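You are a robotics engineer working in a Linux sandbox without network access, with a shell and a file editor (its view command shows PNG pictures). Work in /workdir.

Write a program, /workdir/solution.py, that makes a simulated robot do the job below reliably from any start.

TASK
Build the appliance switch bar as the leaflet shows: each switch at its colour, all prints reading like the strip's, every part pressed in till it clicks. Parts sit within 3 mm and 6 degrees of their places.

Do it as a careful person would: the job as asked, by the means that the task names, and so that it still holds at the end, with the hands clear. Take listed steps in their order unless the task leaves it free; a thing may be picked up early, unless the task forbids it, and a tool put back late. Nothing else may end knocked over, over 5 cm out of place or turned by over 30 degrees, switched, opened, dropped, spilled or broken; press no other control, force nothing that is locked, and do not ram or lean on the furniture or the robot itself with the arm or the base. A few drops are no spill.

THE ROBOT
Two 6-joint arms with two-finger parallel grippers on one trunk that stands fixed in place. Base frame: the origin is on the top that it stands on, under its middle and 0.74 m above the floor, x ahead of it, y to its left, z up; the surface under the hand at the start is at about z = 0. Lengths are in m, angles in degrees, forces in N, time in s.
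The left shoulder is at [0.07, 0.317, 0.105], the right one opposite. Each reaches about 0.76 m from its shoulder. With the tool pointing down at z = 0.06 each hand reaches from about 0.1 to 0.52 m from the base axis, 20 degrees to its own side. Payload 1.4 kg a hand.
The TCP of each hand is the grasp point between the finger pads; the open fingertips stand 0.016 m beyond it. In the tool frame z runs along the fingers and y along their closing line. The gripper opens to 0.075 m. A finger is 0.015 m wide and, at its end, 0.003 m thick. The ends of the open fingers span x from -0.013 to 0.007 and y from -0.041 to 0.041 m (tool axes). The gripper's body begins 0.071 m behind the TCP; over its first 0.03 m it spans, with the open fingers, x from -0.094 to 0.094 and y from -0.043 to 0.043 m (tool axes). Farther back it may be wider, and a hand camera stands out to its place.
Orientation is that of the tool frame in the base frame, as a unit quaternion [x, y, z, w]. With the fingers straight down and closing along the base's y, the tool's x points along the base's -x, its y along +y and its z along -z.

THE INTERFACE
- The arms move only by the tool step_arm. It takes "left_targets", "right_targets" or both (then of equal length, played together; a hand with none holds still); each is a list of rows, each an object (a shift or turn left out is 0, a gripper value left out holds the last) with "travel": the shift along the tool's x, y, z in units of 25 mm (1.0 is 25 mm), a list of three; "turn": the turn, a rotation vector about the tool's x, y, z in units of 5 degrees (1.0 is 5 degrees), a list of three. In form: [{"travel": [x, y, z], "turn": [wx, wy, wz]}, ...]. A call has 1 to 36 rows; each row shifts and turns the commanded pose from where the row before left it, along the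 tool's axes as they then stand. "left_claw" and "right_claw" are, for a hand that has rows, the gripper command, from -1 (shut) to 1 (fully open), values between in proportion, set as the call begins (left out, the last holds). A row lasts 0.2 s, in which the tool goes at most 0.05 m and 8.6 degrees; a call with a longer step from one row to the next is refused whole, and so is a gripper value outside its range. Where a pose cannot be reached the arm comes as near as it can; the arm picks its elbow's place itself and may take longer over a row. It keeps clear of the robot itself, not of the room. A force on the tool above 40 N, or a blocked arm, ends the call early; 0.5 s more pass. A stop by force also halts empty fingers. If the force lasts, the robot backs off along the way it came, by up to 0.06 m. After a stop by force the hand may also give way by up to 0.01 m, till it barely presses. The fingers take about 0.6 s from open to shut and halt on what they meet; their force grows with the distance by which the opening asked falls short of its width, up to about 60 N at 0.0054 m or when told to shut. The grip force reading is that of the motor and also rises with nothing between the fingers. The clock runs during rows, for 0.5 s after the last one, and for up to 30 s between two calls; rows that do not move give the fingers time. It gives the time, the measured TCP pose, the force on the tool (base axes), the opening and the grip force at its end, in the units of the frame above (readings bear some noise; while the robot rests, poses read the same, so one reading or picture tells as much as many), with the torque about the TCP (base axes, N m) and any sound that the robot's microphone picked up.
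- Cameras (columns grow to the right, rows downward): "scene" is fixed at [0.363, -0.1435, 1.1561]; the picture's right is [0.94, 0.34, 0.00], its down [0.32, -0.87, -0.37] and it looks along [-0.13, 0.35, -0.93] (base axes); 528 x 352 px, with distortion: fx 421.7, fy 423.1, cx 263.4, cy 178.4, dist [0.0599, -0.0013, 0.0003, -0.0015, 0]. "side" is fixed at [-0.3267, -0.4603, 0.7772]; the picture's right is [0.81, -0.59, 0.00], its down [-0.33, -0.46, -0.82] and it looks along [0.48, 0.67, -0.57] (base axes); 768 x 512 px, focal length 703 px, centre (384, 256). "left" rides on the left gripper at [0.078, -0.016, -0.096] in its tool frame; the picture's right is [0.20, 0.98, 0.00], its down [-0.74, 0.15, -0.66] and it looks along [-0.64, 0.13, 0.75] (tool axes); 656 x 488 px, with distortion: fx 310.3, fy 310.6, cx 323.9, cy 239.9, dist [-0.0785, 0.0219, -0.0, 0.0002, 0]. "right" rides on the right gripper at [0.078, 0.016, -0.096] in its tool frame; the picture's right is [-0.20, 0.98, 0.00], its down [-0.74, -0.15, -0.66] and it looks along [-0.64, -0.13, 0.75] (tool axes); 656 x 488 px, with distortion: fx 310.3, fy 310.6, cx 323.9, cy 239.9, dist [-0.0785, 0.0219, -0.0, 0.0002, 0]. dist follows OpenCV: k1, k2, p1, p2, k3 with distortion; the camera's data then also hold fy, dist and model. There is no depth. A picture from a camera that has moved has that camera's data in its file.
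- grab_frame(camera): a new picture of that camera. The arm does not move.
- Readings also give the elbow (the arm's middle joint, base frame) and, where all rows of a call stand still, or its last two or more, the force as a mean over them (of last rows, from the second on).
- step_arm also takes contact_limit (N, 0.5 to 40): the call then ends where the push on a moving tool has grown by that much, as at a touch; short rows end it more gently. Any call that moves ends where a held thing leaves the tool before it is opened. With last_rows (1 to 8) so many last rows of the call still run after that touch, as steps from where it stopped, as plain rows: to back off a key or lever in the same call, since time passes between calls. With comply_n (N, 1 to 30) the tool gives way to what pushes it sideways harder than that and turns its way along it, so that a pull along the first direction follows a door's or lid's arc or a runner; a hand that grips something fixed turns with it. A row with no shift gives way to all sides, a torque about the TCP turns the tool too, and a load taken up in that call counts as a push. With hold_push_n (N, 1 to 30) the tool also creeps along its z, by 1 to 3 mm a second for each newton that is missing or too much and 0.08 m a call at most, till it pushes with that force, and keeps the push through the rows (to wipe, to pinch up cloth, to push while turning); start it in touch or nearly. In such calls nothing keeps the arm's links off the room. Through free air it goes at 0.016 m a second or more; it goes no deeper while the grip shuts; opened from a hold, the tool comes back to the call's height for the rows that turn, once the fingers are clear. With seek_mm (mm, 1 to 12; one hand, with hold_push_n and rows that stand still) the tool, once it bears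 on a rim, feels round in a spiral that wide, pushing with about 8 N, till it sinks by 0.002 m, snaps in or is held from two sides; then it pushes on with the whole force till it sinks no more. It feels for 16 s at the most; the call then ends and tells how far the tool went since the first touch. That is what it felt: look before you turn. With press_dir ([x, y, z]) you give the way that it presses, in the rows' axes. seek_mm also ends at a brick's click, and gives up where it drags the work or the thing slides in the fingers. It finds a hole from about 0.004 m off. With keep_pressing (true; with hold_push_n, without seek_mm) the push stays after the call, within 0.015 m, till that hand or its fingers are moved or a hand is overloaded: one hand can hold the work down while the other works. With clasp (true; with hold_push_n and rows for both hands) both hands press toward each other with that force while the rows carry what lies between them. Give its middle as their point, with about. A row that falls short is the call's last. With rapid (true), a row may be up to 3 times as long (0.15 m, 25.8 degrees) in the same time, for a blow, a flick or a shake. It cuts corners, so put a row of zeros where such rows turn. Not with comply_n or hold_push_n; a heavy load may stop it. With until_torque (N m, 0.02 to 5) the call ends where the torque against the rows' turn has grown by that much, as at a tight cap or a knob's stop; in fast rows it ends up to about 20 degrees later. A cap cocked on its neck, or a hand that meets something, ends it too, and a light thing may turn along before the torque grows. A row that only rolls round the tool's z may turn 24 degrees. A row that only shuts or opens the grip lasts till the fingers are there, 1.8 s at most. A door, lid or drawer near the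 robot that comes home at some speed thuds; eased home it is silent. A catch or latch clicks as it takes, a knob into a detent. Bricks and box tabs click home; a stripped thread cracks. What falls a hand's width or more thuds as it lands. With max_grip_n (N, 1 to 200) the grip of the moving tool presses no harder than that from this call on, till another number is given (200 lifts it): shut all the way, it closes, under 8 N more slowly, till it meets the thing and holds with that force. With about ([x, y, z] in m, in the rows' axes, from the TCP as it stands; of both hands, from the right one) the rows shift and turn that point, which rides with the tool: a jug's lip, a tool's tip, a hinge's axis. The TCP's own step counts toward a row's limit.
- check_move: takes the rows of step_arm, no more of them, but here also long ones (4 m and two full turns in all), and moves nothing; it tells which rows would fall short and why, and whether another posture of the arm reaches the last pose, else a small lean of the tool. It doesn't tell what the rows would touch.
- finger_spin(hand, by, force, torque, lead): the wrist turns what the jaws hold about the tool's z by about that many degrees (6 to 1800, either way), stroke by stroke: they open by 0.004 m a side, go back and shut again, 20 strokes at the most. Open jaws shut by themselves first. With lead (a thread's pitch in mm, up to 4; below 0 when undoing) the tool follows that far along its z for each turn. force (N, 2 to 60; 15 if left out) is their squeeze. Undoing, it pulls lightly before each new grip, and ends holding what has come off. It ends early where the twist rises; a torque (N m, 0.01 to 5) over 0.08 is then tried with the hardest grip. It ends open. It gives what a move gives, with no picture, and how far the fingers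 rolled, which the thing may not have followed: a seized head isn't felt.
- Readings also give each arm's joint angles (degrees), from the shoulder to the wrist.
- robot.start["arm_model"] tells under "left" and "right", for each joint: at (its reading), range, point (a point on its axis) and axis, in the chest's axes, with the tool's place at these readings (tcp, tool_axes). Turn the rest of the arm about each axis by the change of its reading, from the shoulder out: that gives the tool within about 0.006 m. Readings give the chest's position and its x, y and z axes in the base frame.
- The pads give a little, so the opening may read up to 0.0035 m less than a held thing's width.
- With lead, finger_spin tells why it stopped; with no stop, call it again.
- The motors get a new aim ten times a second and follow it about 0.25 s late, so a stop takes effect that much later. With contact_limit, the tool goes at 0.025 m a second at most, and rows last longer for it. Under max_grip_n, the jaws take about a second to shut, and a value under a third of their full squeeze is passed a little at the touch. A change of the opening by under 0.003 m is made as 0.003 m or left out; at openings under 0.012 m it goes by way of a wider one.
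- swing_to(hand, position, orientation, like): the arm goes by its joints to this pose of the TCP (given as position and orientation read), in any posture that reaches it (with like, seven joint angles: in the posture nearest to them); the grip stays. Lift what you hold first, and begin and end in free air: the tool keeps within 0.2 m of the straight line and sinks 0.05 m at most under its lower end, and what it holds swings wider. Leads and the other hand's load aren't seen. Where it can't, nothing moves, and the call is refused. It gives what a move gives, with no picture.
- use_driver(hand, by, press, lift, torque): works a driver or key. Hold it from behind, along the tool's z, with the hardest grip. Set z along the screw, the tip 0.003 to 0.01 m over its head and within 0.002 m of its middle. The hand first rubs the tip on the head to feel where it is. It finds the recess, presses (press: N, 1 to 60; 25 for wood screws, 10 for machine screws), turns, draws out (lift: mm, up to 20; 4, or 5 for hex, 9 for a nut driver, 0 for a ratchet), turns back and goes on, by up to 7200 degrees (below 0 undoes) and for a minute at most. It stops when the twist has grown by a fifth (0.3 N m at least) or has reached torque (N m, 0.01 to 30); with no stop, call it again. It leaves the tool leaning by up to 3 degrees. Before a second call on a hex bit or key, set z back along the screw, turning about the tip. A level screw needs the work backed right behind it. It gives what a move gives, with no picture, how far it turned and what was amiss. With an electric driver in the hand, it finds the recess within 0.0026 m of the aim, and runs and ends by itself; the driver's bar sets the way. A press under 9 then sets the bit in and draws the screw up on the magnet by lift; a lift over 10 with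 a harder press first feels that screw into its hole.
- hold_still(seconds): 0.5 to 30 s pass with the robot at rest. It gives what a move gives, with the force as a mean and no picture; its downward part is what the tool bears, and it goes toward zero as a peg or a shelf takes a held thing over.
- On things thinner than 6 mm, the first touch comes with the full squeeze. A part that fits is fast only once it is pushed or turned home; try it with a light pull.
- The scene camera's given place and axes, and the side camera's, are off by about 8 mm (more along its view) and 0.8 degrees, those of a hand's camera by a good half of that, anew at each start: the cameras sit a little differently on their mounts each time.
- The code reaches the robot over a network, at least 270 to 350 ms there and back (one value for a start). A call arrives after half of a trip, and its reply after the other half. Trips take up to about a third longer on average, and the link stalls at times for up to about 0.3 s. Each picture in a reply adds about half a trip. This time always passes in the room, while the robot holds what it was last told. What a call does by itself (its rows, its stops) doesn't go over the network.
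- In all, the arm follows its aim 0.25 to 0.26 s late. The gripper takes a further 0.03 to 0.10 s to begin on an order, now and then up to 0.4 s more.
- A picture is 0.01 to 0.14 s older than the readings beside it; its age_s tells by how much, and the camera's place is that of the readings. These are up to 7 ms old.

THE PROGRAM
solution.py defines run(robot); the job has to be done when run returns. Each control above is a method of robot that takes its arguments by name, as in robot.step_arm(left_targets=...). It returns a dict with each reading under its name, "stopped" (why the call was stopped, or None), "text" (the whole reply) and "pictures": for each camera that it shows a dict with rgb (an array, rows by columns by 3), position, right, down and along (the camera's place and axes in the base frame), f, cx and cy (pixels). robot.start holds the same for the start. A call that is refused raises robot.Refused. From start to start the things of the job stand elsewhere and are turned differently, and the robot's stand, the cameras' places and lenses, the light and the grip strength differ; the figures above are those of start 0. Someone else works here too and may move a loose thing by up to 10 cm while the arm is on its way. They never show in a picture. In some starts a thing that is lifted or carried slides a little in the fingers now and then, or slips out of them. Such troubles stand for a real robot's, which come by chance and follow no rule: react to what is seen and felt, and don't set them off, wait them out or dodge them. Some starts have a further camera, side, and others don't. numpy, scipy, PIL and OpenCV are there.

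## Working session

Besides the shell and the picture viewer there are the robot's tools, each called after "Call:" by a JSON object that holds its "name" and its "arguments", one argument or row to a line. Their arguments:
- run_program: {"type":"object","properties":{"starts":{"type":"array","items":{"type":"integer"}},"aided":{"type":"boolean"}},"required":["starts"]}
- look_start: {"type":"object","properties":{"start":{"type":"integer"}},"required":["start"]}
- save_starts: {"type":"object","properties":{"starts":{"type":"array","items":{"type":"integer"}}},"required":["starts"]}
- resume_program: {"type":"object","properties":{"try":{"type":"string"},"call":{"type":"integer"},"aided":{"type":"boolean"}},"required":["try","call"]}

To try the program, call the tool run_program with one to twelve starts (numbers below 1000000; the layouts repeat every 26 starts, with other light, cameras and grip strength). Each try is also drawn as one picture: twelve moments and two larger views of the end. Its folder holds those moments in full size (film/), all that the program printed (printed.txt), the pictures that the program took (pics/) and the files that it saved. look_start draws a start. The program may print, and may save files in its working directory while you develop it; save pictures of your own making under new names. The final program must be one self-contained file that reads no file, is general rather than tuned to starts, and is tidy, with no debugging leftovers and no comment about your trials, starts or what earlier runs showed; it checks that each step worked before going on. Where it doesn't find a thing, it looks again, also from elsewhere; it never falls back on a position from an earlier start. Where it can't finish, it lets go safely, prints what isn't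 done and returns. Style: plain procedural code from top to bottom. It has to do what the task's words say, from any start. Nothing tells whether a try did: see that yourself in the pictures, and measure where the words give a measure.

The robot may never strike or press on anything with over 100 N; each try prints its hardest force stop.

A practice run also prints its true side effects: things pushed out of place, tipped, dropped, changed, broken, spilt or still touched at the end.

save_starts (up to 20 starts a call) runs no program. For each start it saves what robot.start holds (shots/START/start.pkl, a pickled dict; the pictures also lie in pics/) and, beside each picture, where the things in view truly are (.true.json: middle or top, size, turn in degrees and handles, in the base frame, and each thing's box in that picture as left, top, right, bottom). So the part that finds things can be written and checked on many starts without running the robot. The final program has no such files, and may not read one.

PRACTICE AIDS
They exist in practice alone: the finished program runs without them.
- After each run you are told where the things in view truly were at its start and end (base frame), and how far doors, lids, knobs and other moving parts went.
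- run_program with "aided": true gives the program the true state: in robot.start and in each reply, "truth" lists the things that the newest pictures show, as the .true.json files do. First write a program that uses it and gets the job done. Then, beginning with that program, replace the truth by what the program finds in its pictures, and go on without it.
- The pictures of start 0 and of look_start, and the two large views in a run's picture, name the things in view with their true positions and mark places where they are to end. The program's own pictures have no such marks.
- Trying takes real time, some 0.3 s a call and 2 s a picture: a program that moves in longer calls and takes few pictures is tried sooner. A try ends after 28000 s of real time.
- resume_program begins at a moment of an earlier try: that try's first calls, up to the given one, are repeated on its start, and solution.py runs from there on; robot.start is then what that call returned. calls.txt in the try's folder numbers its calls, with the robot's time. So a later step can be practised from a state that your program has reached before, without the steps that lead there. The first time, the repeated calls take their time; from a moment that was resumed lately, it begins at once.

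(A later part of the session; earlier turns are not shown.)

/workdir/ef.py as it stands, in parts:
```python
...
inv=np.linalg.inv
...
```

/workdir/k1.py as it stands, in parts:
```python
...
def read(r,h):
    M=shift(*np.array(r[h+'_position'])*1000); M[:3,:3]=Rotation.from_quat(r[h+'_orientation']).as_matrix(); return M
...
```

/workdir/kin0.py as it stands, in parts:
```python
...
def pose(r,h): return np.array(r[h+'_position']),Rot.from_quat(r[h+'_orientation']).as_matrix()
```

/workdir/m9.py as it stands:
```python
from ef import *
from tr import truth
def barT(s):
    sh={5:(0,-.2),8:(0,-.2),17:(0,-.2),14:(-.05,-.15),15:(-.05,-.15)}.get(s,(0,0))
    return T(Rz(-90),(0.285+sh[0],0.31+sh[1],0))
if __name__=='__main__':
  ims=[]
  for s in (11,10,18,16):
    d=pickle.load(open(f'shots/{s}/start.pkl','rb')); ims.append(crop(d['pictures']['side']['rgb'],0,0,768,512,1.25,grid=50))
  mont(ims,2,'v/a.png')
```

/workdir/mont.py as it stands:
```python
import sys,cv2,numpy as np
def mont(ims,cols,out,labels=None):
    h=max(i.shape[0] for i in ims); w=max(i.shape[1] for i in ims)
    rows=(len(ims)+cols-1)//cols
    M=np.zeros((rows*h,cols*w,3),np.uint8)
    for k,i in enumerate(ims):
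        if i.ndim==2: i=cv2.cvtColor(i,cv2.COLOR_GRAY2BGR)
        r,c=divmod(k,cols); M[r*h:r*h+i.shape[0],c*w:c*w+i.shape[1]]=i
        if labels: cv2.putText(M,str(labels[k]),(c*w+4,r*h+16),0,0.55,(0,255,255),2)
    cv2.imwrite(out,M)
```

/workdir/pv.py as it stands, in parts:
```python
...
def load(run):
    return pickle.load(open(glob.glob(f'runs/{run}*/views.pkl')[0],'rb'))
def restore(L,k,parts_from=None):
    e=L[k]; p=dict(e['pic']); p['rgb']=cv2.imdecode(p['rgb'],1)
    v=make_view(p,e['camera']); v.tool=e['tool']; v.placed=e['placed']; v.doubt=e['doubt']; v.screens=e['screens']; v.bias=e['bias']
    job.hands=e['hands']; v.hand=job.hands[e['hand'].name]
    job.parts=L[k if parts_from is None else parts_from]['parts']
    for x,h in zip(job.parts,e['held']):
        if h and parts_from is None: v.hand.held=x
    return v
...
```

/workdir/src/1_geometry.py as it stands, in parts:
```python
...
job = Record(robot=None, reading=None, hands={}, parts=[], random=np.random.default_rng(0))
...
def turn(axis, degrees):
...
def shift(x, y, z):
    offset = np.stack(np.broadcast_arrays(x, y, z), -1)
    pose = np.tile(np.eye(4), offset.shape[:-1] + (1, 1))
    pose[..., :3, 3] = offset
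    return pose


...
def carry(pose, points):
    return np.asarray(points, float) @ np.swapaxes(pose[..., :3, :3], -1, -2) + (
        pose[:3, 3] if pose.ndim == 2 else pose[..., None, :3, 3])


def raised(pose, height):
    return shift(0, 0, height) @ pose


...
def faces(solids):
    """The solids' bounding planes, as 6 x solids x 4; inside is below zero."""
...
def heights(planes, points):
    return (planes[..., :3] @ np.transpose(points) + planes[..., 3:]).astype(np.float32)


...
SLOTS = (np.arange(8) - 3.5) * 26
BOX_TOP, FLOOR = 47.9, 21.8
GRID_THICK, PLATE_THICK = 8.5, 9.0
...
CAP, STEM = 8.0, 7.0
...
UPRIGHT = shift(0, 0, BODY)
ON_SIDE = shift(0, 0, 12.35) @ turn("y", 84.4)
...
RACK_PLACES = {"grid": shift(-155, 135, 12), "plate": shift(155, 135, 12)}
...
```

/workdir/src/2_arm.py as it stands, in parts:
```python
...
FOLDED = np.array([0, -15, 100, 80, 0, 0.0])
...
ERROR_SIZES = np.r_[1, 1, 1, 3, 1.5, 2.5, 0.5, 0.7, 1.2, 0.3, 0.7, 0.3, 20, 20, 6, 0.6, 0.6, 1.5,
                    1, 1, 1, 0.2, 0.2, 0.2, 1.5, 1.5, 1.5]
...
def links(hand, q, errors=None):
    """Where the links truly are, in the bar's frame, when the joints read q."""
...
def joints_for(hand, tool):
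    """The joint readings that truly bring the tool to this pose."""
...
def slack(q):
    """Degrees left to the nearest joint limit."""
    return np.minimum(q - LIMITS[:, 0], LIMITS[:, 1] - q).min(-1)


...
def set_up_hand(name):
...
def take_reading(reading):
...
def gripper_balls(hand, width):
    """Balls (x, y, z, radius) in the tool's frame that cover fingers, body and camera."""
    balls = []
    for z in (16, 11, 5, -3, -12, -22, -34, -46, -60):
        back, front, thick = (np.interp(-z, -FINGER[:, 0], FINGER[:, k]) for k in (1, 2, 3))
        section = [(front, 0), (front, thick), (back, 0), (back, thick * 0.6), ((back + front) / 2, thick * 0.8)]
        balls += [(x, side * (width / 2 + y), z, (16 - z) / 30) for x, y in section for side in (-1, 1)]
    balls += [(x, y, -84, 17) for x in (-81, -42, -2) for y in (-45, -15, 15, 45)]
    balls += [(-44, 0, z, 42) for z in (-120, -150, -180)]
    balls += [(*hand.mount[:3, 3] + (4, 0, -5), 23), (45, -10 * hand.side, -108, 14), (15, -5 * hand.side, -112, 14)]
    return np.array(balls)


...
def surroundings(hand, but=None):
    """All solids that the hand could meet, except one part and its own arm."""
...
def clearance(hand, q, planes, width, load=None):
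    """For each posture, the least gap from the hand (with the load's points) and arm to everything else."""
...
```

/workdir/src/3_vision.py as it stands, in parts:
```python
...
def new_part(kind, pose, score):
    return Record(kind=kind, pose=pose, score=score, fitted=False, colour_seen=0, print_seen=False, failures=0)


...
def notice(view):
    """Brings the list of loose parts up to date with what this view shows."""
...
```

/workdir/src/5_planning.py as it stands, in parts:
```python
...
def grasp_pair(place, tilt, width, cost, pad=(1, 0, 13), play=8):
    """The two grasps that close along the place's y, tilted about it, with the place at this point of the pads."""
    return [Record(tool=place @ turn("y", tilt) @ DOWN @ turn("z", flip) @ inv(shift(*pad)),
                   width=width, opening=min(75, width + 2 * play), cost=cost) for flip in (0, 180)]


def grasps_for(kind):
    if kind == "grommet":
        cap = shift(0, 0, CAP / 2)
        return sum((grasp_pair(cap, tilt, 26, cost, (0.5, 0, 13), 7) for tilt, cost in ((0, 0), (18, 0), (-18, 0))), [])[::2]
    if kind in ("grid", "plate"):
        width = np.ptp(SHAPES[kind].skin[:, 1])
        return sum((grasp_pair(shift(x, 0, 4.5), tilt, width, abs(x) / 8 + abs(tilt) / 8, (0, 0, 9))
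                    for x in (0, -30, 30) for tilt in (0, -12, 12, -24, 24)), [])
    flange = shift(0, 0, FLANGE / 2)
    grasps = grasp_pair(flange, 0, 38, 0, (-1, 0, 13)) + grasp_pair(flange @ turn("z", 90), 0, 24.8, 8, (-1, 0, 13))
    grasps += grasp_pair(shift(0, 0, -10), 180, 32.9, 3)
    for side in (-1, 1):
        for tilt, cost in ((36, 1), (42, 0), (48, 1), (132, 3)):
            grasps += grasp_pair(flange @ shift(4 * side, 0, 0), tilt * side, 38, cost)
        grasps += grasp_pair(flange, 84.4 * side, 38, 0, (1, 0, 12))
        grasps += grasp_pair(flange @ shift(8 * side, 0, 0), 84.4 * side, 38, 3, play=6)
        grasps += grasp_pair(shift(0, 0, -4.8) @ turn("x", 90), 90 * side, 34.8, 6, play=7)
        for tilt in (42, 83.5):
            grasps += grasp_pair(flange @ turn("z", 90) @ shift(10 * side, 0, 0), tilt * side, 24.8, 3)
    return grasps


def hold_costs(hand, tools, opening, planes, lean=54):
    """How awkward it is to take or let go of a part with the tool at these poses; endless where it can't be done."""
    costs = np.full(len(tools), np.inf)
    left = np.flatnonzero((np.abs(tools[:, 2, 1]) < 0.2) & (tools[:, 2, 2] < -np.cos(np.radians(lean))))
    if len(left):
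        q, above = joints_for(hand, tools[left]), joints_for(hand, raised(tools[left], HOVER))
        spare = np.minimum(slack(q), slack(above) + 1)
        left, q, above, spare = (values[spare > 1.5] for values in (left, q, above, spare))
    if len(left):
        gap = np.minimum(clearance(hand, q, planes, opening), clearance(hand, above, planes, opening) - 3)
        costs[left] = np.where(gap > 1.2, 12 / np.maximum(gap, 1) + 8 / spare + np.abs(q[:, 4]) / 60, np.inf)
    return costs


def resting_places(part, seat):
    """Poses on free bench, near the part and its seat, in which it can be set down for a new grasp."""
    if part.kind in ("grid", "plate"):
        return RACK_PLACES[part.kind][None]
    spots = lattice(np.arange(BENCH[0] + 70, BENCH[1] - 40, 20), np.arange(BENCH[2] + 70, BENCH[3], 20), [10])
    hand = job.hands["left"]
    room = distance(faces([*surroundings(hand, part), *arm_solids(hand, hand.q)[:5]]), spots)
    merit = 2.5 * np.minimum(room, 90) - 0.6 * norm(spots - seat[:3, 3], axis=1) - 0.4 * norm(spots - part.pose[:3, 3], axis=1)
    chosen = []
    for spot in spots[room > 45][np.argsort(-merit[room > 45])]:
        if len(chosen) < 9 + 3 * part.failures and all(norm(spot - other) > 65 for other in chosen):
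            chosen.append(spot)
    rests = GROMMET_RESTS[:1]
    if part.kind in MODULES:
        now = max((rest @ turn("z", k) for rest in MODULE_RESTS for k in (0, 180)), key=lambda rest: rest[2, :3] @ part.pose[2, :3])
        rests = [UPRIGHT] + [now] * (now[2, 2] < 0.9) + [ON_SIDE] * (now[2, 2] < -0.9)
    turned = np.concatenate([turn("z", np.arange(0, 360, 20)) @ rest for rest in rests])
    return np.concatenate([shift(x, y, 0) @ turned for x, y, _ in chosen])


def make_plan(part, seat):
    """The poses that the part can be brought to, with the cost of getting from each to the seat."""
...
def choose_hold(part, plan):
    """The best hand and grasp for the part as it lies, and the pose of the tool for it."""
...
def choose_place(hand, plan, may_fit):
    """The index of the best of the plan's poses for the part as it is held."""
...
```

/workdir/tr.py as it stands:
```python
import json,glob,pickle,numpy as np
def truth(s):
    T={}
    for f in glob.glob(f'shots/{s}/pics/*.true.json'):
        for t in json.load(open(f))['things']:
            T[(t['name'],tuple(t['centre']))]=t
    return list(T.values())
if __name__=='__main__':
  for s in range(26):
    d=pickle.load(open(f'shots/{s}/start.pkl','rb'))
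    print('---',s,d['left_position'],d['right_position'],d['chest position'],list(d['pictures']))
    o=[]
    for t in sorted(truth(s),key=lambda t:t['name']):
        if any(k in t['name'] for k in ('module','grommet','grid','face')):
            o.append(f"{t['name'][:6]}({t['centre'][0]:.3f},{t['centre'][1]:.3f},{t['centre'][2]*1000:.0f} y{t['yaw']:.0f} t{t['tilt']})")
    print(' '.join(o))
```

```bash
cd /workdir; python - <<'EOF'
s=open('src/5_planning.py').read()
s=s.replace("rests = [UPRIGHT] + [now] * (now[2, 2] < 0.9) + [ON_SIDE] * (now[2, 2] < -0.9)","rests = [UPRIGHT] if now[2, 2] > 0.9 else [UPRIGHT, now] if now[2, 2] > -0.9 else [UPRIGHT, now, ON_SIDE]")
open('src/5_planning.py','w').write(s)
EOF
OMP_NUM_THREADS=1 python t4.py | cut -c1-200
```

```text
grid [-155.11  135.02   12.22]
    left from [-0. -0.  1.] close [ 0. -1.  0.] x [1. 0. 0.] [ 30.  33.  85.  60.  -1. -59.] [9.7] -> [ 0.  0. 48.] [ 13.  -9. 127.  60.  -1. -76.] [8.8] 0 0.3s
plate [155.05 135.45  11.23]
    left from [ 0.21 -0.    0.98] close [0. 1. 0.] x [-1.   0.   0.2] [-33.  36.  82.  65. -11.  57.] [6.7] -> [ 0.  0. 56.] [-18.  -8. 127.  62. -13.  72.] [11.] 0 0.3s
module [ -67.43 -128.59   10.15]
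    left from [-1.  0. -0.] close [0. 0. 1.] x [ 0.  1. -0.] [ 51. -20. 144.  57.  -5. -47.] [4.4] -> [-180. -200.   12.] [ 79.  -4. 131.  50.  -7.  -1.] [6.2] 42 1.2s
    left from [-0.67 -0.    0.74] close [0. 1. 0.] x [-0.7  0.  -0.7] [122.  20. 125.  64.  28. -39.] [10.6] -> [-240. -160.   22.] [ 81. -32. 154.  13.   7.   9.] [20.7] 20 0.9s
    left from [-0. -0.  1.] close [0. 1. 0.] x [-1.  0. -0.] [ 76.   9. 114.  55.  -2.   6.] [24.4] -> [-13.   0.  56.] [ -5. -12. 126.  63.  -1.  85.] [10.7] 0 0.6s
fuse [-198.83  -73.25   10.22]
    left from [-1.  -0.   0.1] close [0. 1. 0.] x [-0.1  0.  -1. ] [ 46.   6. 122.  50.  -2.  53.] [6.4] -> [-140. -100.   12.] [ 67. -14. 139.  52.  -1. -82.] [8.9] 40 0.9s
    left from [-0.67 -0.    0.74] close [0. 1. 0.] x [-0.7  0.  -0.7] [ 95.  13. 133.  59.  32. -46.] [10.6] -> [-140. -100.   22.] [ 79. -35. 151.  43.  37.  64.] [16.7] 19 1.1s
    left from [-0. -0.  1.] close [0. 1. 0.] x [-1.  0. -0.] [ 45.  -8. 131.  54.  -2.  35.] [19.3] -> [-13.   0.  56.] [ -5. -12. 126.  63.  -1.  85.] [10.7] 0 0.6s
fuse [-267.37  -38.35   10.82]
    left from [-0.67 -0.    0.74] close [ 0. -1.  0.] x [0.7 0.  0.7] [ 73.   9. 120.  39.  40.  77.] [8.6] -> [-140. -140.   22.] [104.  14. 130.  66.  27. -37.] [21.1] 20 0.9s
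    left from [-0. -0.  1.] close [ 0. -1.  0.] x [1. 0. 0.] [ 77. -19. 139.  57.  -1. -73.] [22.2] -> [-13.   0.  56.] [ 16.  -9. 124.  63.  -1. -73.] [10.6] 0 0.6s
module [-367.51 -146.99   12.52]
    left from [-1.  -0.   0.1] close [0. 1. 0.] x [-0.1  0.  -1. ] [ 82.  38.  76.  64.  -2. -25.] [8.9] -> [-320. -140.   12.] [ 85.  19. 105.  53.  -1. -85.] [8.9] 41 0.8s
    left from [-0.67 -0.    0.74] close [0. 1. 0.] x [-0.7  0.  -0.7] [102.  36.  98.  63.  37. -61.] [10.6] -> [-320. -140.   22.] [ 79.  -9. 140.   4.   5.   7.] [20.7] 20 0.8s
    left from [-0. -0.  1.] close [0. 1. 0.] x [-1.  0. -0.] [76. 26. 91. 60. -2.  6.] [24.4] -> [-13.   0.  56.] [ -5. -12. 126.  63.  -1.  85.] [10.7] 0 0.5s
module [-339.42  -23.68   10.41]
    left from [-1.  -0.   0.1] close [0. 1. 0.] x [-0.1  0.  -1. ] [ 64.  41.  71.  65.  -2. -27.] [6.8] -> [-300.   40.   12.] [ 57.  30.  88.  59.  -1. -93.] [8.9] 41 0.7s
    left from [-0.67 -0.    0.74] close [0. 1. 0.] x [-0.7  0.  -0.7] [ 73.  41.  88.  60.  40. -73.] [9.1] -> [-220.   40.   22.] [ 46.  -8. 139.   5.  10.  12.] [15.4] 20 0.8s
    left from [-0. -0.  1.] close [0. 1. 0.] x [-1.  0. -0.] [40. 27. 90. 60. -1. 11.] [24.4] -> [-13.   0.  56.] [ -5. -12. 126.  63.  -1.  85.] [10.7] 0 0.5s
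module [-361.59  163.45    9.92]
    no grasp leads to the seat
module [319.49   3.21  12.08]
    right from [-0.74 -0.    0.67] close [ 0. -1.  0.] x [0.7 0.  0.7] [ 54.   1. 131.  11.  -1.  -2.] [4.8] -> [320. -80.  22.] [ 38.  33. 105.  64. -44.  60.] [4.2] 20 1.2s
    left from [-0. -0.  1.] close [ 0. -1.  0.] x [1. 0. 0.] [-64.  24.  94.  59.  -0. -33.] [24.3] -> [-13.   0.  56.] [ 16.  -9. 124.  63.  -1. -73.] [10.6] 0 0.8s
module [ 277.79 -181.4    12.12]
    right from [-1.  0. -0.] close [-0. -0. -1.] x [-0. -1.  0.] [78. 24. 99. 63. -0. 97.] [5.8] -> [380. -40.  12.] [ 65.   5. 124.  46.   1. -75.] [6.2] 45 1.2s
    left from [-0.67 -0.    0.74] close [ 0. -1.  0.] x [0.7 0.  0.7] [-53.  24. 101.  41.  40.  74.] [7.2] -> [ 180. -120.   22.] [-114.  -11.  153.   47.  -42.   72.] [13.9] 21 1.3s
    left from [-0. -0.  1.] close [0. 1. 0.] x [-1.  0. -0.] [-53.  -8. 131.  54.  -0. -43.] [24.3] -> [-13.   0.  56.] [ -5. -12. 126.  63.  -1.  85.] [10.7] 0 0.8s
grommet [238.36  39.91   6.75]
    no grasp leads to the seat
grommet [213.02 -23.59   6.58]
    no grasp leads to the seat
```

```bash
cd /workdir; cat > t5.py <<'EOF'
exec(open("pv.py").read().split("if __name__")[0])
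L=load('011_start1'); v=restore(L,9); notice(v); h=job.hands['left']
def desc(g): 
    u=-g.tool[:3,2]; return 'from %s close %s x %s'%(u.round(2),g.tool[:3,1].round(),g.tool[:3,0].round(1))
p=job.parts[7]; planes=faces(surroundings(h,p))
for g in grasps_for(p.kind):
    T=p.pose@g.tool
    if T[2,2]<-0.6:
        q=joints_for(h,np.array([T,raised(T,45)])); print(desc(g),q[0].round(),slack(q),clearance(h,q,planes,g.opening))
for tilt in (0,10,18,25,-10,-18):
  for a in (0,90,180,270):
    g=grasp_pair(shift(0,0,4),tilt,26,0,(0.5,0,13))[0]
    T=shift(60,0,FLOOR)@turn('z',a)@g.tool
    q=joints_for(h,np.array([T,raised(T,45)])); print(tilt,a,q[0].round(),slack(q),clearance(h,q,planes,32),clearance(h,q,planes,28))
EOF
OMP_NUM_THREADS=1 python t5.py | cut -c1-200
```

```text
from [-0.59 -0.    0.81] close [0. 1. 0.] x [-0.8  0.  -0.6] [999. 999. 999. 999. 999. 999.] [-913. -913.] [-245.43 -245.43]
from [-0.59 -0.    0.81] close [ 0. -1.  0.] x [0.8 0.  0.6] [999. 999. 999. 999. 999. 999.] [-913. -913.] [-245.43 -245.43]
from [-0.67 -0.    0.74] close [0. 1. 0.] x [-0.7  0.  -0.7] [999. 999. 999. 999. 999. 999.] [-913. -913.] [-245.43 -245.43]
from [-0.67 -0.    0.74] close [ 0. -1.  0.] x [0.7 0.  0.7] [999. 999. 999. 999. 999. 999.] [-913. -913.] [-245.43 -245.43]
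from [-0.74 -0.    0.67] close [0. 1. 0.] x [-0.7  0.  -0.7] [999. 999. 999. 999. 999. 999.] [-913. -913.] [-245.43 -245.43]
from [-0.74 -0.    0.67] close [ 0. -1.  0.] x [0.7 0.  0.7] [999. 999. 999. 999. 999. 999.] [-913. -913.] [-245.43 -245.43]
from [-0.74 -0.   -0.67] close [0. 1. 0.] x [ 0.7  0.  -0.7] [ 37.  35.  91.  11. -30. -30.] [56.45 56.43] [-14.24  24.57]
from [-0.74 -0.   -0.67] close [-0. -1.  0.] x [-0.7  0.   0.7] [ 32.  34. 109.  -5. -33. 146.] [-29.91 -29.88] [-18.68  23.32]
from [-1.  -0.   0.1] close [0. 1. 0.] x [-0.1  0.  -1. ] [999. 999. 999. 999. 999. 999.] [-913. -913.] [-245.43 -245.43]
from [-1.  -0.   0.1] close [ 0. -1.  0.] x [0.1 0.  1. ] [ 42.  59.  39.  79.  -2. 144.] [ -28.17 -913.  ] [   0.46 -245.43]
from [-1.  -0.   0.1] close [0. 1. 0.] x [-0.1  0.  -1. ] [999. 999. 999. 999. 999. 999.] [-913. -913.] [-245.43 -245.43]
from [-1.  -0.   0.1] close [ 0. -1.  0.] x [0.1 0.  1. ] [ 42.  59.  37.  81.  -2. 144.] [ -28.11 -913.  ] [   6.68 -245.43]
from [-1.  0. -0.] close [0. 0. 1.] x [ 0.  1. -0.] [999. 999. 999. 999. 999. 999.] [-913. -913.] [-245.43 -245.43]
from [-1.  0. -0.] close [-0. -0. -1.] x [-0. -1.  0.] [  47.   53.   51.   68.   -4. -120.] [-4.38 -4.42] [-8.54 13.33]
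0 0 [-24.  -5. 129.  54.  -1.  66.] [32.84 21.94] [ 0.58 19.9 ] [ 1.  19.9]
0 90 [-12.   1. 123.  54.  -1. -11.] [32.99 22.38] [ 1.  19.9] [ 1.  19.9]
0 180 [ -2.  -9. 133.  54.  -1. -92.] [24.17 21.17] [ 0.58 19.9 ] [ 1.  19.9]
0 270 [-16. -18. 139.  57.  -1. 164.] [-47.86 -47.88] [ 1.  19.9] [ 1.  19.9]
10 0 [-31.   0. 127.  56. -10.  59.] [30.62 19.79] [ 0.09 18.99] [ 0.09 18.99]
10 90 [-10.  11. 115.  62.   1. -10.] [24.65 14.46] [-1.33 18.99] [-1.33 18.99]
10 180 [  6.  -8. 134.  53.   9. -84.] [32.38 22.54] [ 0.09 18.99] [ 0.09 18.99]
10 270 [-20. -29. 148.  49.  -4. 161.] [-44.91 -44.95] [-1.33 18.99] [-1.33 18.99]
18 0 [-35.   5. 124.  58. -16.  54.] [28.14 17.45] [-1.13 18.35] [-0.55 18.35]
18 90 [-10.  19. 108.  69.   2.  -9.] [17.94  8.13] [-1.09 18.9 ] [-1.09 18.9 ]
18 180 [ 12.  -5. 134.  52.  17. -77.] [34.21 22.85] [-1.13 18.35] [-0.55 18.35]
18 270 [-23. -37. 154.  43.  -8. 158.] [-42.26 -42.31] [-1.09 18.9 ] [-1.09 18.9 ]
25 0 [-38.  10. 122.  61. -21.  49.] [25.5 15. ] [-1.49 17.86] [-1.49 17.86]
25 90 [ -9.  25. 103.  74.   3.  -8.] [12.08  2.65] [-1.04 19.48] [-1.04 19.48]
25 180 [ 17.  -1. 134.  52.  23. -72.] [34.03 22.59] [-1.34 17.86] [-1.49 17.86]
25 270 [-27. -44. 160.  39. -12. 156.] [-39.74 -39.81] [-1.04 18.75] [-1.04 18.75]
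-10 0 [-16.  -9. 131.  53.   8.  74.] [33.99 23.05] [-0.19 18.71] [-0.19 18.71]
-10 90 [-13.  -9. 131.  45.  -3. -13.] [41.18 30.22] [-0.19 18.71] [-0.19 18.71]
-10 180 [ -10.   -8.  131.   57.  -11. -100.] [15.63 15.64] [-0.19 18.71] [-0.19 18.71]
-10 270 [-14.  -8. 131.  65.   1. 166.] [-50.44 -50.46] [-0.19 18.71] [-0.19 18.71]
-18 0 [-10. -10. 132.  52.  17.  80.] [34.04 23.05] [-1.23 17.85] [-1.05 17.85]
-18 90 [-15. -17. 138.  39.  -5. -14.] [35.16 36.38] [-1.05 17.85] [-1.05 17.85]
-18 180 [ -17.   -6.  129.   60.  -18. -108.] [8.49 8.51] [-1.23 17.85] [-1.05 17.85]
-18 270 [-13.  -0. 124.  71.   3. 168.] [-52.28 -52.29] [-1.05 17.85] [-1.05 17.85]
```

```bash
cd /workdir; python - <<'EOF'
s=open('src/2_arm.py').read()
s=s.replace("for z in (16, 11, 5, -3, -12, -22, -34, -46, -60):","for z in (16, 12, 7, 2, -3, -7, -12, -22, -34, -46, -60):")
s=s.replace("section = [(front, 0), (front, thick), (back, 0), (back, thick * 0.6), ((back + front) / 2, thick * 0.8)]","section = [(front, 0), (front, thick), (back, 0), (back, thick * 0.6), ((back + front) / 2, thick * 0.8)][:4 + (z < -5)]")
open('src/2_arm.py','w').write(s)
s=open('src/5_planning.py').read()
s=s.replace("""        return sum((grasp_pair(cap, tilt, 26, cost, (0.5, 0, 13), 7) for tilt, cost in ((0, 0), (18, 0), (-18, 0))), [])[::2]""",
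"""        return [grasp_pair(cap, tilt, 26, abs(tilt) / 10, (-1, 0, 14.5), 7)[0] for tilt in (0, 10, -10, 25, -25)]""")
s=s.replace("""((36, 1), (42, 0), (48, 1), (132, 3))""","""((36, 1), (42, 0), (48, 1), (68, 2), (100, 2), (114, 3), (132, 4))""")
s=s.replace("""        grasps += grasp_pair(shift(0, 0, -4.8) @ turn("x", 90), 90 * side, 34.8, 6, play=7)
""","""        for tilt in (70, 90, 110):
            grasps += grasp_pair(shift(3 * side, 0, -4.8) @ turn("x", 90), tilt * side, 34.8, 12, play=7)
""")
s=s.replace("np.where(gap > 1.2,","np.where(gap > 1,")
open('src/5_planning.py','w').write(s)
EOF
python - <<'EOF'
from tr import *
for t in truth(1):
    if 'module' in t['name']: c=t['centre']; print(t['name'],round(-(c[1]-.31)*1000),round((c[0]-.285)*1000),t['yaw'])
EOF
```

```text
red oven switch module 311 5 60.0
blue fridge switch module -360 -142 -72.0
green washer switch module -266 -33 -7.0
yellow hood switch module -355 164 -102.0
fuse module -69 -122 7.0
fuse module -199 -77 174.0
fuse module 268 -179 71.0
fuse module -332 -22 -89.0
```

```bash
cd /workdir; cat > t6.py <<'EOF'
exec(open("pv.py").read().split("if __name__")[0])
import time
from tr import truth
from m9 import barT
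def setup(s):
    d=pickle.load(open(f'shots/{s}/start.pkl','rb')); job.reading=d
    for n in ('left','right'): set_up_hand(n)
    take_reading(d); B=barT(s); B[:3,3]*=1000
    for h in job.hands.values(): h.stand=inv(B)@h.foot; h.q=h.aim=np.r_[75 if h.side>0 else 0,FOLDED[1:]]; h.errors=0*ERROR_SIZES; h.errors[3]=2
    job.parts=[new_part(k,p,0) for k,p in RACK_PLACES.items()]
    for t in truth(s):
        c=carry(inv(B),np.array(t['centre'])*1000)
        if 'module' in t['name']: job.parts.append(new_part(t['name'].split()[0],shift(c[0],c[1],0)@turn('z',t['yaw']-90)@shift(4.5,0,0)@ON_SIDE,0))
        if 'grommet' in t['name']: job.parts.append(new_part('grommet',shift(c[0],c[1],STEM),0))
def seat_for(p):
    return {'grommet':shift(60*np.sign(p.pose[0,3]),0,FLOOR),'grid':shift(0,0,BOX_TOP),'plate':shift(0,0,BOX_TOP+GRID_THICK)}.get(p.kind,shift(SLOTS[{'red':0,'blue':2,'green':4,'yellow':6,'fuse':7}.get(p.kind,0)],0,BOX_TOP+GRID_THICK))
if __name__=='__main__':
  for s in range(int(sys.argv[1]),int(sys.argv[2])):
    setup(s); out=[]
    for p in job.parts:
        old=p.pose; o=''
        for k in range(5):
            plan=make_plan(p,seat_for(p))
            try: h,g=choose_hold(p,plan)
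            except Trouble as e: o+='!!%s'%p.pose[:2,3].round(); break
            q0=joints_for(h,p.pose@g.tool); c0=clearance(h,q0[None],faces(surroundings(h,p)),g.opening)[0]
            h.grip=inv(g.tool); h.grasp=g; h.held=p; sv=h.q; h.q=q0
            i=choose_place(h,plan,True); p.pose=plan.poses[i]; h.held=None; h.q=sv
            o+=h.name[0].upper() if g.cost>=6 else h.name[0]
            if c0<2.5: o+='(%.1f)'%c0
            if plan.is_seat[i]: break
        p.pose=old; out.append(p.kind[:3]+':'+o)
    print(s,len(job.parts),' '.join(out),flush=True)
EOF
export OMP_NUM_THREADS=1; (python t6.py 0 13 > /tmp/a.txt &  python t6.py 13 26 > /tmp/b.txt; wait); cat /tmp/a.txt /tmp/b.txt
```

```text
0 12 gri:l pla:l gro:l gro:ll red:lll blu:ll gre:L(1.2)ll yel:ll fus:lll fus:ll fus:lll fus:lll
1 12 gri:l pla:l gro:l gro:l red:rl blu:lll gre:ll yel:lll fus:Lll fus:l(1.8)l fus:Rll fus:lll
2 12 gri:l pla:l gro:ll gro:l red:lll blu:ll gre:l(1.1)l yel:lll fus:ll fus:lll fus:ll fus:lll
3 12 gri:l pla:l gro:l gro:l red:ll blu:ll gre:L(1.4)ll yel:lll fus:ll fus:ll fus:lll fus:lll
4 12 gri:l pla:l gro:l(2.1) gro:ll red:ll blu:l(1.3)l gre:lll yel:lll fus:lll fus:l(1.1)l fus:lll fus:lll
5 12 gri:l pla:!![155. 135.] gro:l gro:r red:ll blu:lll gre:l(1.2)l yel:ll fus:lll fus:lll fus:!![402. 140.] fus:ll
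6 12 gri:l pla:l gro:l gro:l(2.3) red:lll blu:lll gre:lll yel:lll fus:ll fus:lll fus:ll fus:lll
7 12 gri:l pla:l gro:l gro:ll red:ll blu:lll gre:lll yel:ll fus:lll fus:lll fus:Lll fus:ll
8 12 gri:l pla:!![155. 135.] gro:r gro:l red:lll blu:ll gre:ll yel:lll fus:ll fus:!![-127.   75.] fus:rl fus:ll
9 12 gri:l pla:l gro:l gro:l red:rl blu:ll gre:ll yel:lll fus:!![ 31. -79.] fus:lll fus:Lll fus:lll
10 12 gri:l pla:l gro:l gro:l red:lll blu:lll gre:ll yel:lll fus:lll fus:lll fus:ll fus:ll
11 12 gri:l pla:l gro:rl gro:l red:lll blu:ll gre:L(1.2)ll yel:lll fus:Lll fus:ll fus:ll fus:ll
12 12 gri:l pla:l gro:l gro:l red:ll blu:lll gre:lll yel:ll fus:lll fus:lll fus:ll fus:ll
13 12 gri:l pla:l gro:l gro:l red:Lll blu:ll gre:Lll yel:lll fus:ll fus:lll fus:lll fus:Lll
14 12 gri:l pla:l gro:ll gro:l red:lll blu:ll gre:!![-146.  -81.] yel:ll fus:ll fus:Lll fus:lll fus:ll
15 12 gri:l pla:l gro:r gro:r red:lll blu:lll gre:ll yel:ll fus:lll fus:ll fus:lll fus:ll
16 12 gri:l pla:l gro:ll gro:l red:lll blu:lll gre:lll yel:lll fus:lll fus:ll fus:lll fus:ll
17 12 gri:l pla:!![155. 135.] gro:rl gro:l red:rll blu:Lll gre:ll yel:lll fus:lll fus:ll fus:Rll fus:ll
18 12 gri:l pla:l gro:l gro:l red:lll blu:lll gre:lll yel:ll fus:lll fus:ll fus:lll fus:ll
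19 12 gri:l pla:l gro:ll gro:l red:ll blu:!![ -3. -75.] gre:lll yel:ll fus:ll fus:ll fus:ll fus:lll
20 12 gri:l pla:l gro:l(1.2)l gro:l red:lll blu:lll gre:ll yel:ll fus:lll fus:ll fus:ll fus:ll
21 12 gri:l pla:l gro:l gro:l red:Rll blu:lll gre:ll yel:lll fus:lll fus:ll fus:lll fus:lll
22 12 gri:l pla:l gro:l gro:l red:ll blu:ll gre:lll yel:lll fus:lll fus:lll fus:ll fus:!![   1. -142.]
23 12 gri:l pla:l gro:l gro:l red:rl blu:!![  49. -133.] gre:ll yel:lll fus:ll fus:Lll fus:lll fus:ll
24 12 gri:l pla:l gro:l gro:l red:rl blu:!![  15. -140.] gre:lll yel:lll fus:ll fus:lll fus:lll fus:ll
25 12 gri:l pla:l gro:ll gro:l red:ll blu:lll gre:ll yel:!![-454.   90.] fus:lll fus:ll fus:l(2.0)l fus:ll
```

```bash
cd /workdir; cat > t7.py <<'EOF'
exec(open("t6.py").read().split("if __name__=='__main__':\n  for s")[0])
def desc(g): 
    u=-g.tool[:3,2]; return 'tilt %.0f close %s pt %s'%(np.degrees(np.arctan2(np.hypot(u[0],u[1]),u[2])),g.tool[:3,1].round(),carry(g.tool,(0,0,13)).round())
for s,xy in ((5,(155,135)),(5,(402,140)),(8,(-127,75)),(9,(31,-79)),(14,(-146,-81)),(19,(-3,-75)),(22,(1,-142)),(23,(49,-133)),(24,(15,-140)),(25,(-454,90))):
    setup(s); p=min(job.parts,key=lambda p:norm(p.pose[:2,3]-xy)); print(s,p.kind,p.pose[:3,3].round(),'z',p.pose[:3,2].round(1),[h.stand[:2,3].round() for h in job.hands.values()])
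    rows=[]
    for h in job.hands.values():
        planes=faces(surroundings(h,p))
        for g in grasps_for(p.kind):
            T=p.pose@g.tool
            if T[2,2]<-0.58 and abs(T[2,1])<.2:
                q=joints_for(h,np.array([T,raised(T,45)])); c=clearance(h,q,planes,g.opening); sl=slack(q)
                if sl[0]>-12: rows.append((min(sl[0]/2,sl[1]/2,c[0],c[1]-3),h.name,desc(g),q[0].round(),sl.round(),c.round(1)))
    for r in sorted(rows,key=lambda r:-r[0])[:3]: print('    ',*r[1:])
EOF
OMP_NUM_THREADS=1 python t7.py | cut -c1-170
```

```text
5 plate [155. 135.  12.] z [0. 0. 1.] [array([-190., -225.]), array([ 410., -225.])]
     right tilt 0 close [ 0. -1.  0.] pt [0. 0. 0.] [ 40.  48.  59.  71.   0. -50.] [16.  5.] [9.5 6.5]
     right tilt 0 close [ 0. -1.  0.] pt [30.  0.  0.] [ 37.  43.  68.  67.   0. -53.] [20. 10.] [9.5 5.1]
     right tilt 24 close [0. 1. 0.] pt [-2.  0.  1.] [ 22.  29. 100.  40. -22. 114.] [2. 2.] [2.4 9.5]
5 fuse [402. 140.  12.] z [ 1.  -0.3  0.1] [array([-190., -225.]), array([ 410., -225.])]
     right tilt 84 close [0. 1. 0.] pt [-8.  0.  6.] [ -6.  21. 101.  56.   0. 100.] [16. 16.] [-9.6 11.1]
     right tilt 84 close [0. 1. 0.] pt [1. 0. 6.] [ -7.  21. 102.  54.   0.  99.] [17. 17.] [-11.2   9.8]
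     right tilt 90 close [ 0. -0. -1.] pt [-3.  1. -5.] [  6.  17. 107.  37.  12.  19.] [50. 40.] [ 7.2 -8.4]
8 fuse [-127.   75.   12.] z [ 0.5 -0.9  0.1] [array([-190., -225.]), array([ 410., -225.])]
     left tilt 84 close [ 0. -1.  0.] pt [-8. -0.  4.] [ -7.  18. 105.  55.   0. -37.] [31. 22.] [-0.2 24.8]
     left tilt 90 close [ 0. -0. -1.] pt [-3.  1. -5.] [ -6.  10. 115.  45.  19.  51.] [42. 32.] [-1.9 23.4]
     left tilt 100 close [-0. -1.  0.] pt [-4. -0.  4.] [ -3.  31.  92.  68.   8. -32.] [18.  9.] [-2.3 24.1]
9 fuse [ 31. -79.  12.] z [-0.8  0.6  0.1] [array([  10., -225.]), array([ 610., -225.])]
     left tilt 84 close [0. 1. 0.] pt [-8.  0.  6.] [  6. -18. 141.  55.  -0. -45.] [31. 20.] [-0.2 23.6]
     left tilt 90 close [0. 0. 1.] pt [-3. -1. -5.] [-25.   5. 130.  61. -10.  11.] [25. 14.] [-0.4  7.1]
     left tilt 132 close [0. 1. 0.] pt [-5.  0.  6.] [ -49.  -25.  152.   61.  -47. -104.] [12. 12.] [-0.5  2.6]
14 green [-146.  -81.   12.] z [-0.7 -0.7  0.1] [array([-140., -175.]), array([ 460., -175.])]
     left tilt 90 close [0. 0. 1.] pt [-3. -1. -5.] [  9. -25. 147.  60.  -5. -36.] [26. 15.] [-2.5  2.4]
     left tilt 90 close [0. 0. 1.] pt [-3. -1. -5.] [ 19.  -3. 139.  63.   3. -25.] [23. 11.] [-5.1 15.3]
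     left tilt 132 close [-0. -1.  0.] pt [-3. -0.  4.] [-28.  23. 131.  70. -13.  12.] [16.  5.] [-17.1 -12.5]
19 blue [ -3. -75.  12.] z [0.2 1.  0.1] [array([  10., -225.]), array([ 610., -225.])]
     left tilt 68 close [0. 1. 0.] pt [-4.  0.  6.] [ -2.   6. 127.  62.  -3.  10.] [25. 14.] [-0.6 14.4]
     left tilt 90 close [0. 0. 1.] pt [-3. -1. -5.] [-38. -24. 153.  53. -20.  64.] [20. 20.] [-1.  10.6]
     left tilt 90 close [ 0. -0. -1.] pt [-3.  1. -5.] [ -0. -36. 151.  54. -18. -77.] [22. 22.] [-1.4 13.7]
22 fuse [   1. -142.   12.] z [1.  0.3 0.1] [array([  10., -225.]), array([ 610., -225.])]
     right tilt 36 close [ 0. -1.  0.] pt [-5. -0.  5.] [ 78.  49.  69.  16. -20. -19.] [62. 58.] [-8.2 -2.2]
     right tilt 42 close [ 0. -1.  0.] pt [-5. -0.  4.] [ 78.  54.  56.  29. -18. -20.] [52. 42.] [-14.9  -8.9]
     left tilt 48 close [0. 1. 0.] pt [-3.  0.  6.] [-48.   4. 143.  64. -16.  23.] [22.  9.] [-15.  -12.3]
23 blue [  49. -133.   12.] z [ 0.5 -0.9  0.1] [array([  10., -225.]), array([ 610., -225.])]
     left tilt 100 close [-0. -1.  0.] pt [-4. -0.  4.] [  1. -13. 144.  61.   7. -28.] [25. 13.] [5.1 1.7]
     left tilt 114 close [-0. -1.  0.] pt [-4. -0.  4.] [  6.   3. 138.  64.  11. -21.] [22. 10.] [-4.2 10.2]
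     left tilt 90 close [-0. -0. -1.] pt [-3.  1. -5.] [-36.  -2. 137.  63.  -3.  24.] [23. 12.] [-10.  -3.]
24 blue [  15. -140.   12.] z [ 0.  -1.   0.1] [array([  10., -225.]), array([ 610., -225.])]
     left tilt 90 close [-0. -0. -1.] pt [-3.  1. -5.] [-46. -14. 147.  63. -10.  43.] [23. 10.] [-16.3 -11.2]
     left tilt 132 close [-0. -1.  0.] pt [-3. -0.  4.] [ -1.  25. 128.  73.   1.  -1.] [14.  3.] [-17.1 -10.1]
     left tilt 90 close [0. 0. 1.] pt [-3. -1. -5.] [ 44. -17. 149.  64.  11. -46.] [23. 10.] [-22.8 -12.1]
25 yellow [-454.   90.   12.] z [0.5 0.8 0.1] [array([  10., -225.]), array([ 610., -225.])]
```

```bash
cd /workdir; python - <<'EOF'
from tr import *
from m9 import barT
import collections
D=collections.defaultdict(set)
for s in range(26):
    B=np.linalg.inv(barT(s))
    for t in truth(s):
        if not any(k in t['name'] for k in ('module','grommet','grid','face')):
            c=(B@np.r_[t['centre'],1])[:3]*1000
            D[t['name']].add((int(round(c[0],-1)),int(round(c[1],-1)),int(t['foot_top_z'][1]*1000),tuple(int(x*1000) for x in t['size'])))
for k,v in D.items(): print(k,sorted(v)[:4],len(v))
EOF
cat > t8.py <<'EOF'
exec(open("t6.py").read().split("if __name__=='__main__':\n  for s")[0])
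def why(hand,q,solids,width):
    upper,fore,wrist,tool=links(hand,q); balls=gripper_balls(hand,width); P=carry(tool,balls[:,:3])
    H=heights(faces(solids),P).max(0)-balls[:,3]; i,j=np.unravel_index(H.argmin(),H.shape); o=['env %.0f solid%d ball%s'%(H.min(),i,balls[j].round())]
    for n,frame,low,high,radius in (('upper',upper,0,264,48),('foot',hand.stand,-105,0,52)):
        l=carry(inv(frame),P); l[:,2]-=np.clip(l[:,2],low,high); d=norm(l,axis=1)-radius-balls[:,3]; o.append('%s %.0f %s'%(n,d.min(),balls[d.argmin()].round()))
    return ' | '.join(o)
for s,xy in ((22,(1,-142)),(23,(49,-133)),(24,(15,-140)),(14,(-146,-81))):
    setup(s); p=min(job.parts,key=lambda p:norm(p.pose[:2,3]-xy)); h=job.hands['left']; S=surroundings(h,p); planes=faces(S); rows=[]; print(s)
    for name,place,w in (('y',shift(-3,0,5),50),('z',shift(-3,0,-4.8)@turn('x',90),47)):
        for tilt in range(-138,-35,6):
            for f,g in enumerate(grasp_pair(place,tilt,w,0)):
                T=p.pose@g.tool; q=joints_for(h,np.array([T,raised(T,45)])); c=clearance(h,q,planes,w); sl=slack(q)
                if sl[0]>0: rows.append((min(c[0],c[1]),name,tilt,f,q[0].round(),c.round(),why(h,q[c.argmin()],S,w)))
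    for r in sorted(rows,key=lambda r:-r[0])[:3]: print('  ',*r[1:])
EOF
OMP_NUM_THREADS=1 python t8.py | cut -c1-230
```

```text
red tap valve [(560, 130, 71, (25, 25, 70))] 1
cross handle [(580, 40, 15, (56, 56, 14))] 1
blue tap valve [(490, 130, 71, (25, 25, 70))] 1
spout bush [(480, 40, 22, (29, 29, 22)), (490, 40, 22, (29, 29, 22))] 2
valve shroud [(440, -30, 34, (42, 42, 34))] 1
leaflet [(-260, 300, 265, (420, 193, 265))] 1
22
   y -54 0 [-46.  -4. 145.  63. -14.  26.] [-12. -14.] env 38 solid2 ball[-81.  45. -84.  17.] | upper -14 [  8. -42. -34.   2.] | foot 1 [  8. -42. -34.   2.]
   y -48 0 [-48.   4. 143.  64. -16.  23.] [-15. -11.] env 10 solid0 ball[-81.  45. -84.  17.] | upper -15 [  82.  -16. -102.   23.] | foot 3 [  8. -37. -22.   1.]
   y -60 0 [-43. -11. 147.  63. -13.  30.] [-13. -16.] env 49 solid2 ball[-73.  40. -60.   3.] | upper -16 [  8. -47. -46.   2.] | foot -2 [  8. -42. -34.   2.]
23
   y -108 1 [  5.  -4. 141.  63.  10. -24.] [5. 8.] env 5 solid2 ball[-73. -40. -60.   3.] | upper 16 [  9.  50. -60.   3.] | foot 19 [ 8. 28. 16.  0.]
   y -102 1 [  2. -11. 143.  61.   8. -27.] [8. 4.] env 41 solid2 ball[-48. -35. -34.   2.] | upper 4 [  8.  42. -34.   2.] | foot 19 [ 8. 28. 16.  0.]
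   y -96 1 [ -1. -18. 145.  61.   6. -30.] [ 1. -0.] env 45 solid50 ball[-8. 25. 12.  0.] | upper -0 [  8.  42. -34.   2.] | foot 16 [  8.  42. -34.   2.]
24
   z -132 1 [-57.  11. 142.  65. -17.  28.] [-4. -5.] env 38 solid0 ball[-81.  45. -84.  17.] | upper -5 [  8. -46. -46.   2.] | foot 9 [  8. -40. -34.   2.]
   z -126 1 [-55.   4. 144.  64. -15.  31.] [-0. -7.] env 43 solid2 ball[-81.  45. -84.  17.] | upper -7 [  8. -46. -46.   2.] | foot 7 [  8. -40. -34.   2.]
   z -120 1 [-52.  -3. 145.  64. -14.  35.] [-7. -9.] env 42 solid2 ball[-81.  45. -84.  17.] | upper -9 [  8. -46. -46.   2.] | foot 5 [  8. -40. -34.   2.]
14
   z -84 0 [ 13. -19. 144.  60.  -2. -32.] [-2.  7.] env -2 solid0 ball[ -8. -26.  12.   0.] | upper 6 [ -2.  45. -84.  17.] | foot 21 [  9.  48. -60.   3.]
   z -90 0 [  9. -25. 147.  60.  -5. -36.] [-3.  3.] env -2 solid0 ball[ -8. -26.  12.   0.] | upper -3 [ -2.  45. -84.  17.] | foot 13 [ -2.  45. -84.  17.]
   z -78 0 [ 16. -12. 142.  61.   1. -29.] [-3. 11.] env -3 solid0 ball[-13. -26.   7.   0.] | upper 14 [  9.  48. -60.   3.] | foot 24 [ 8. 26. 16.  0.]
```

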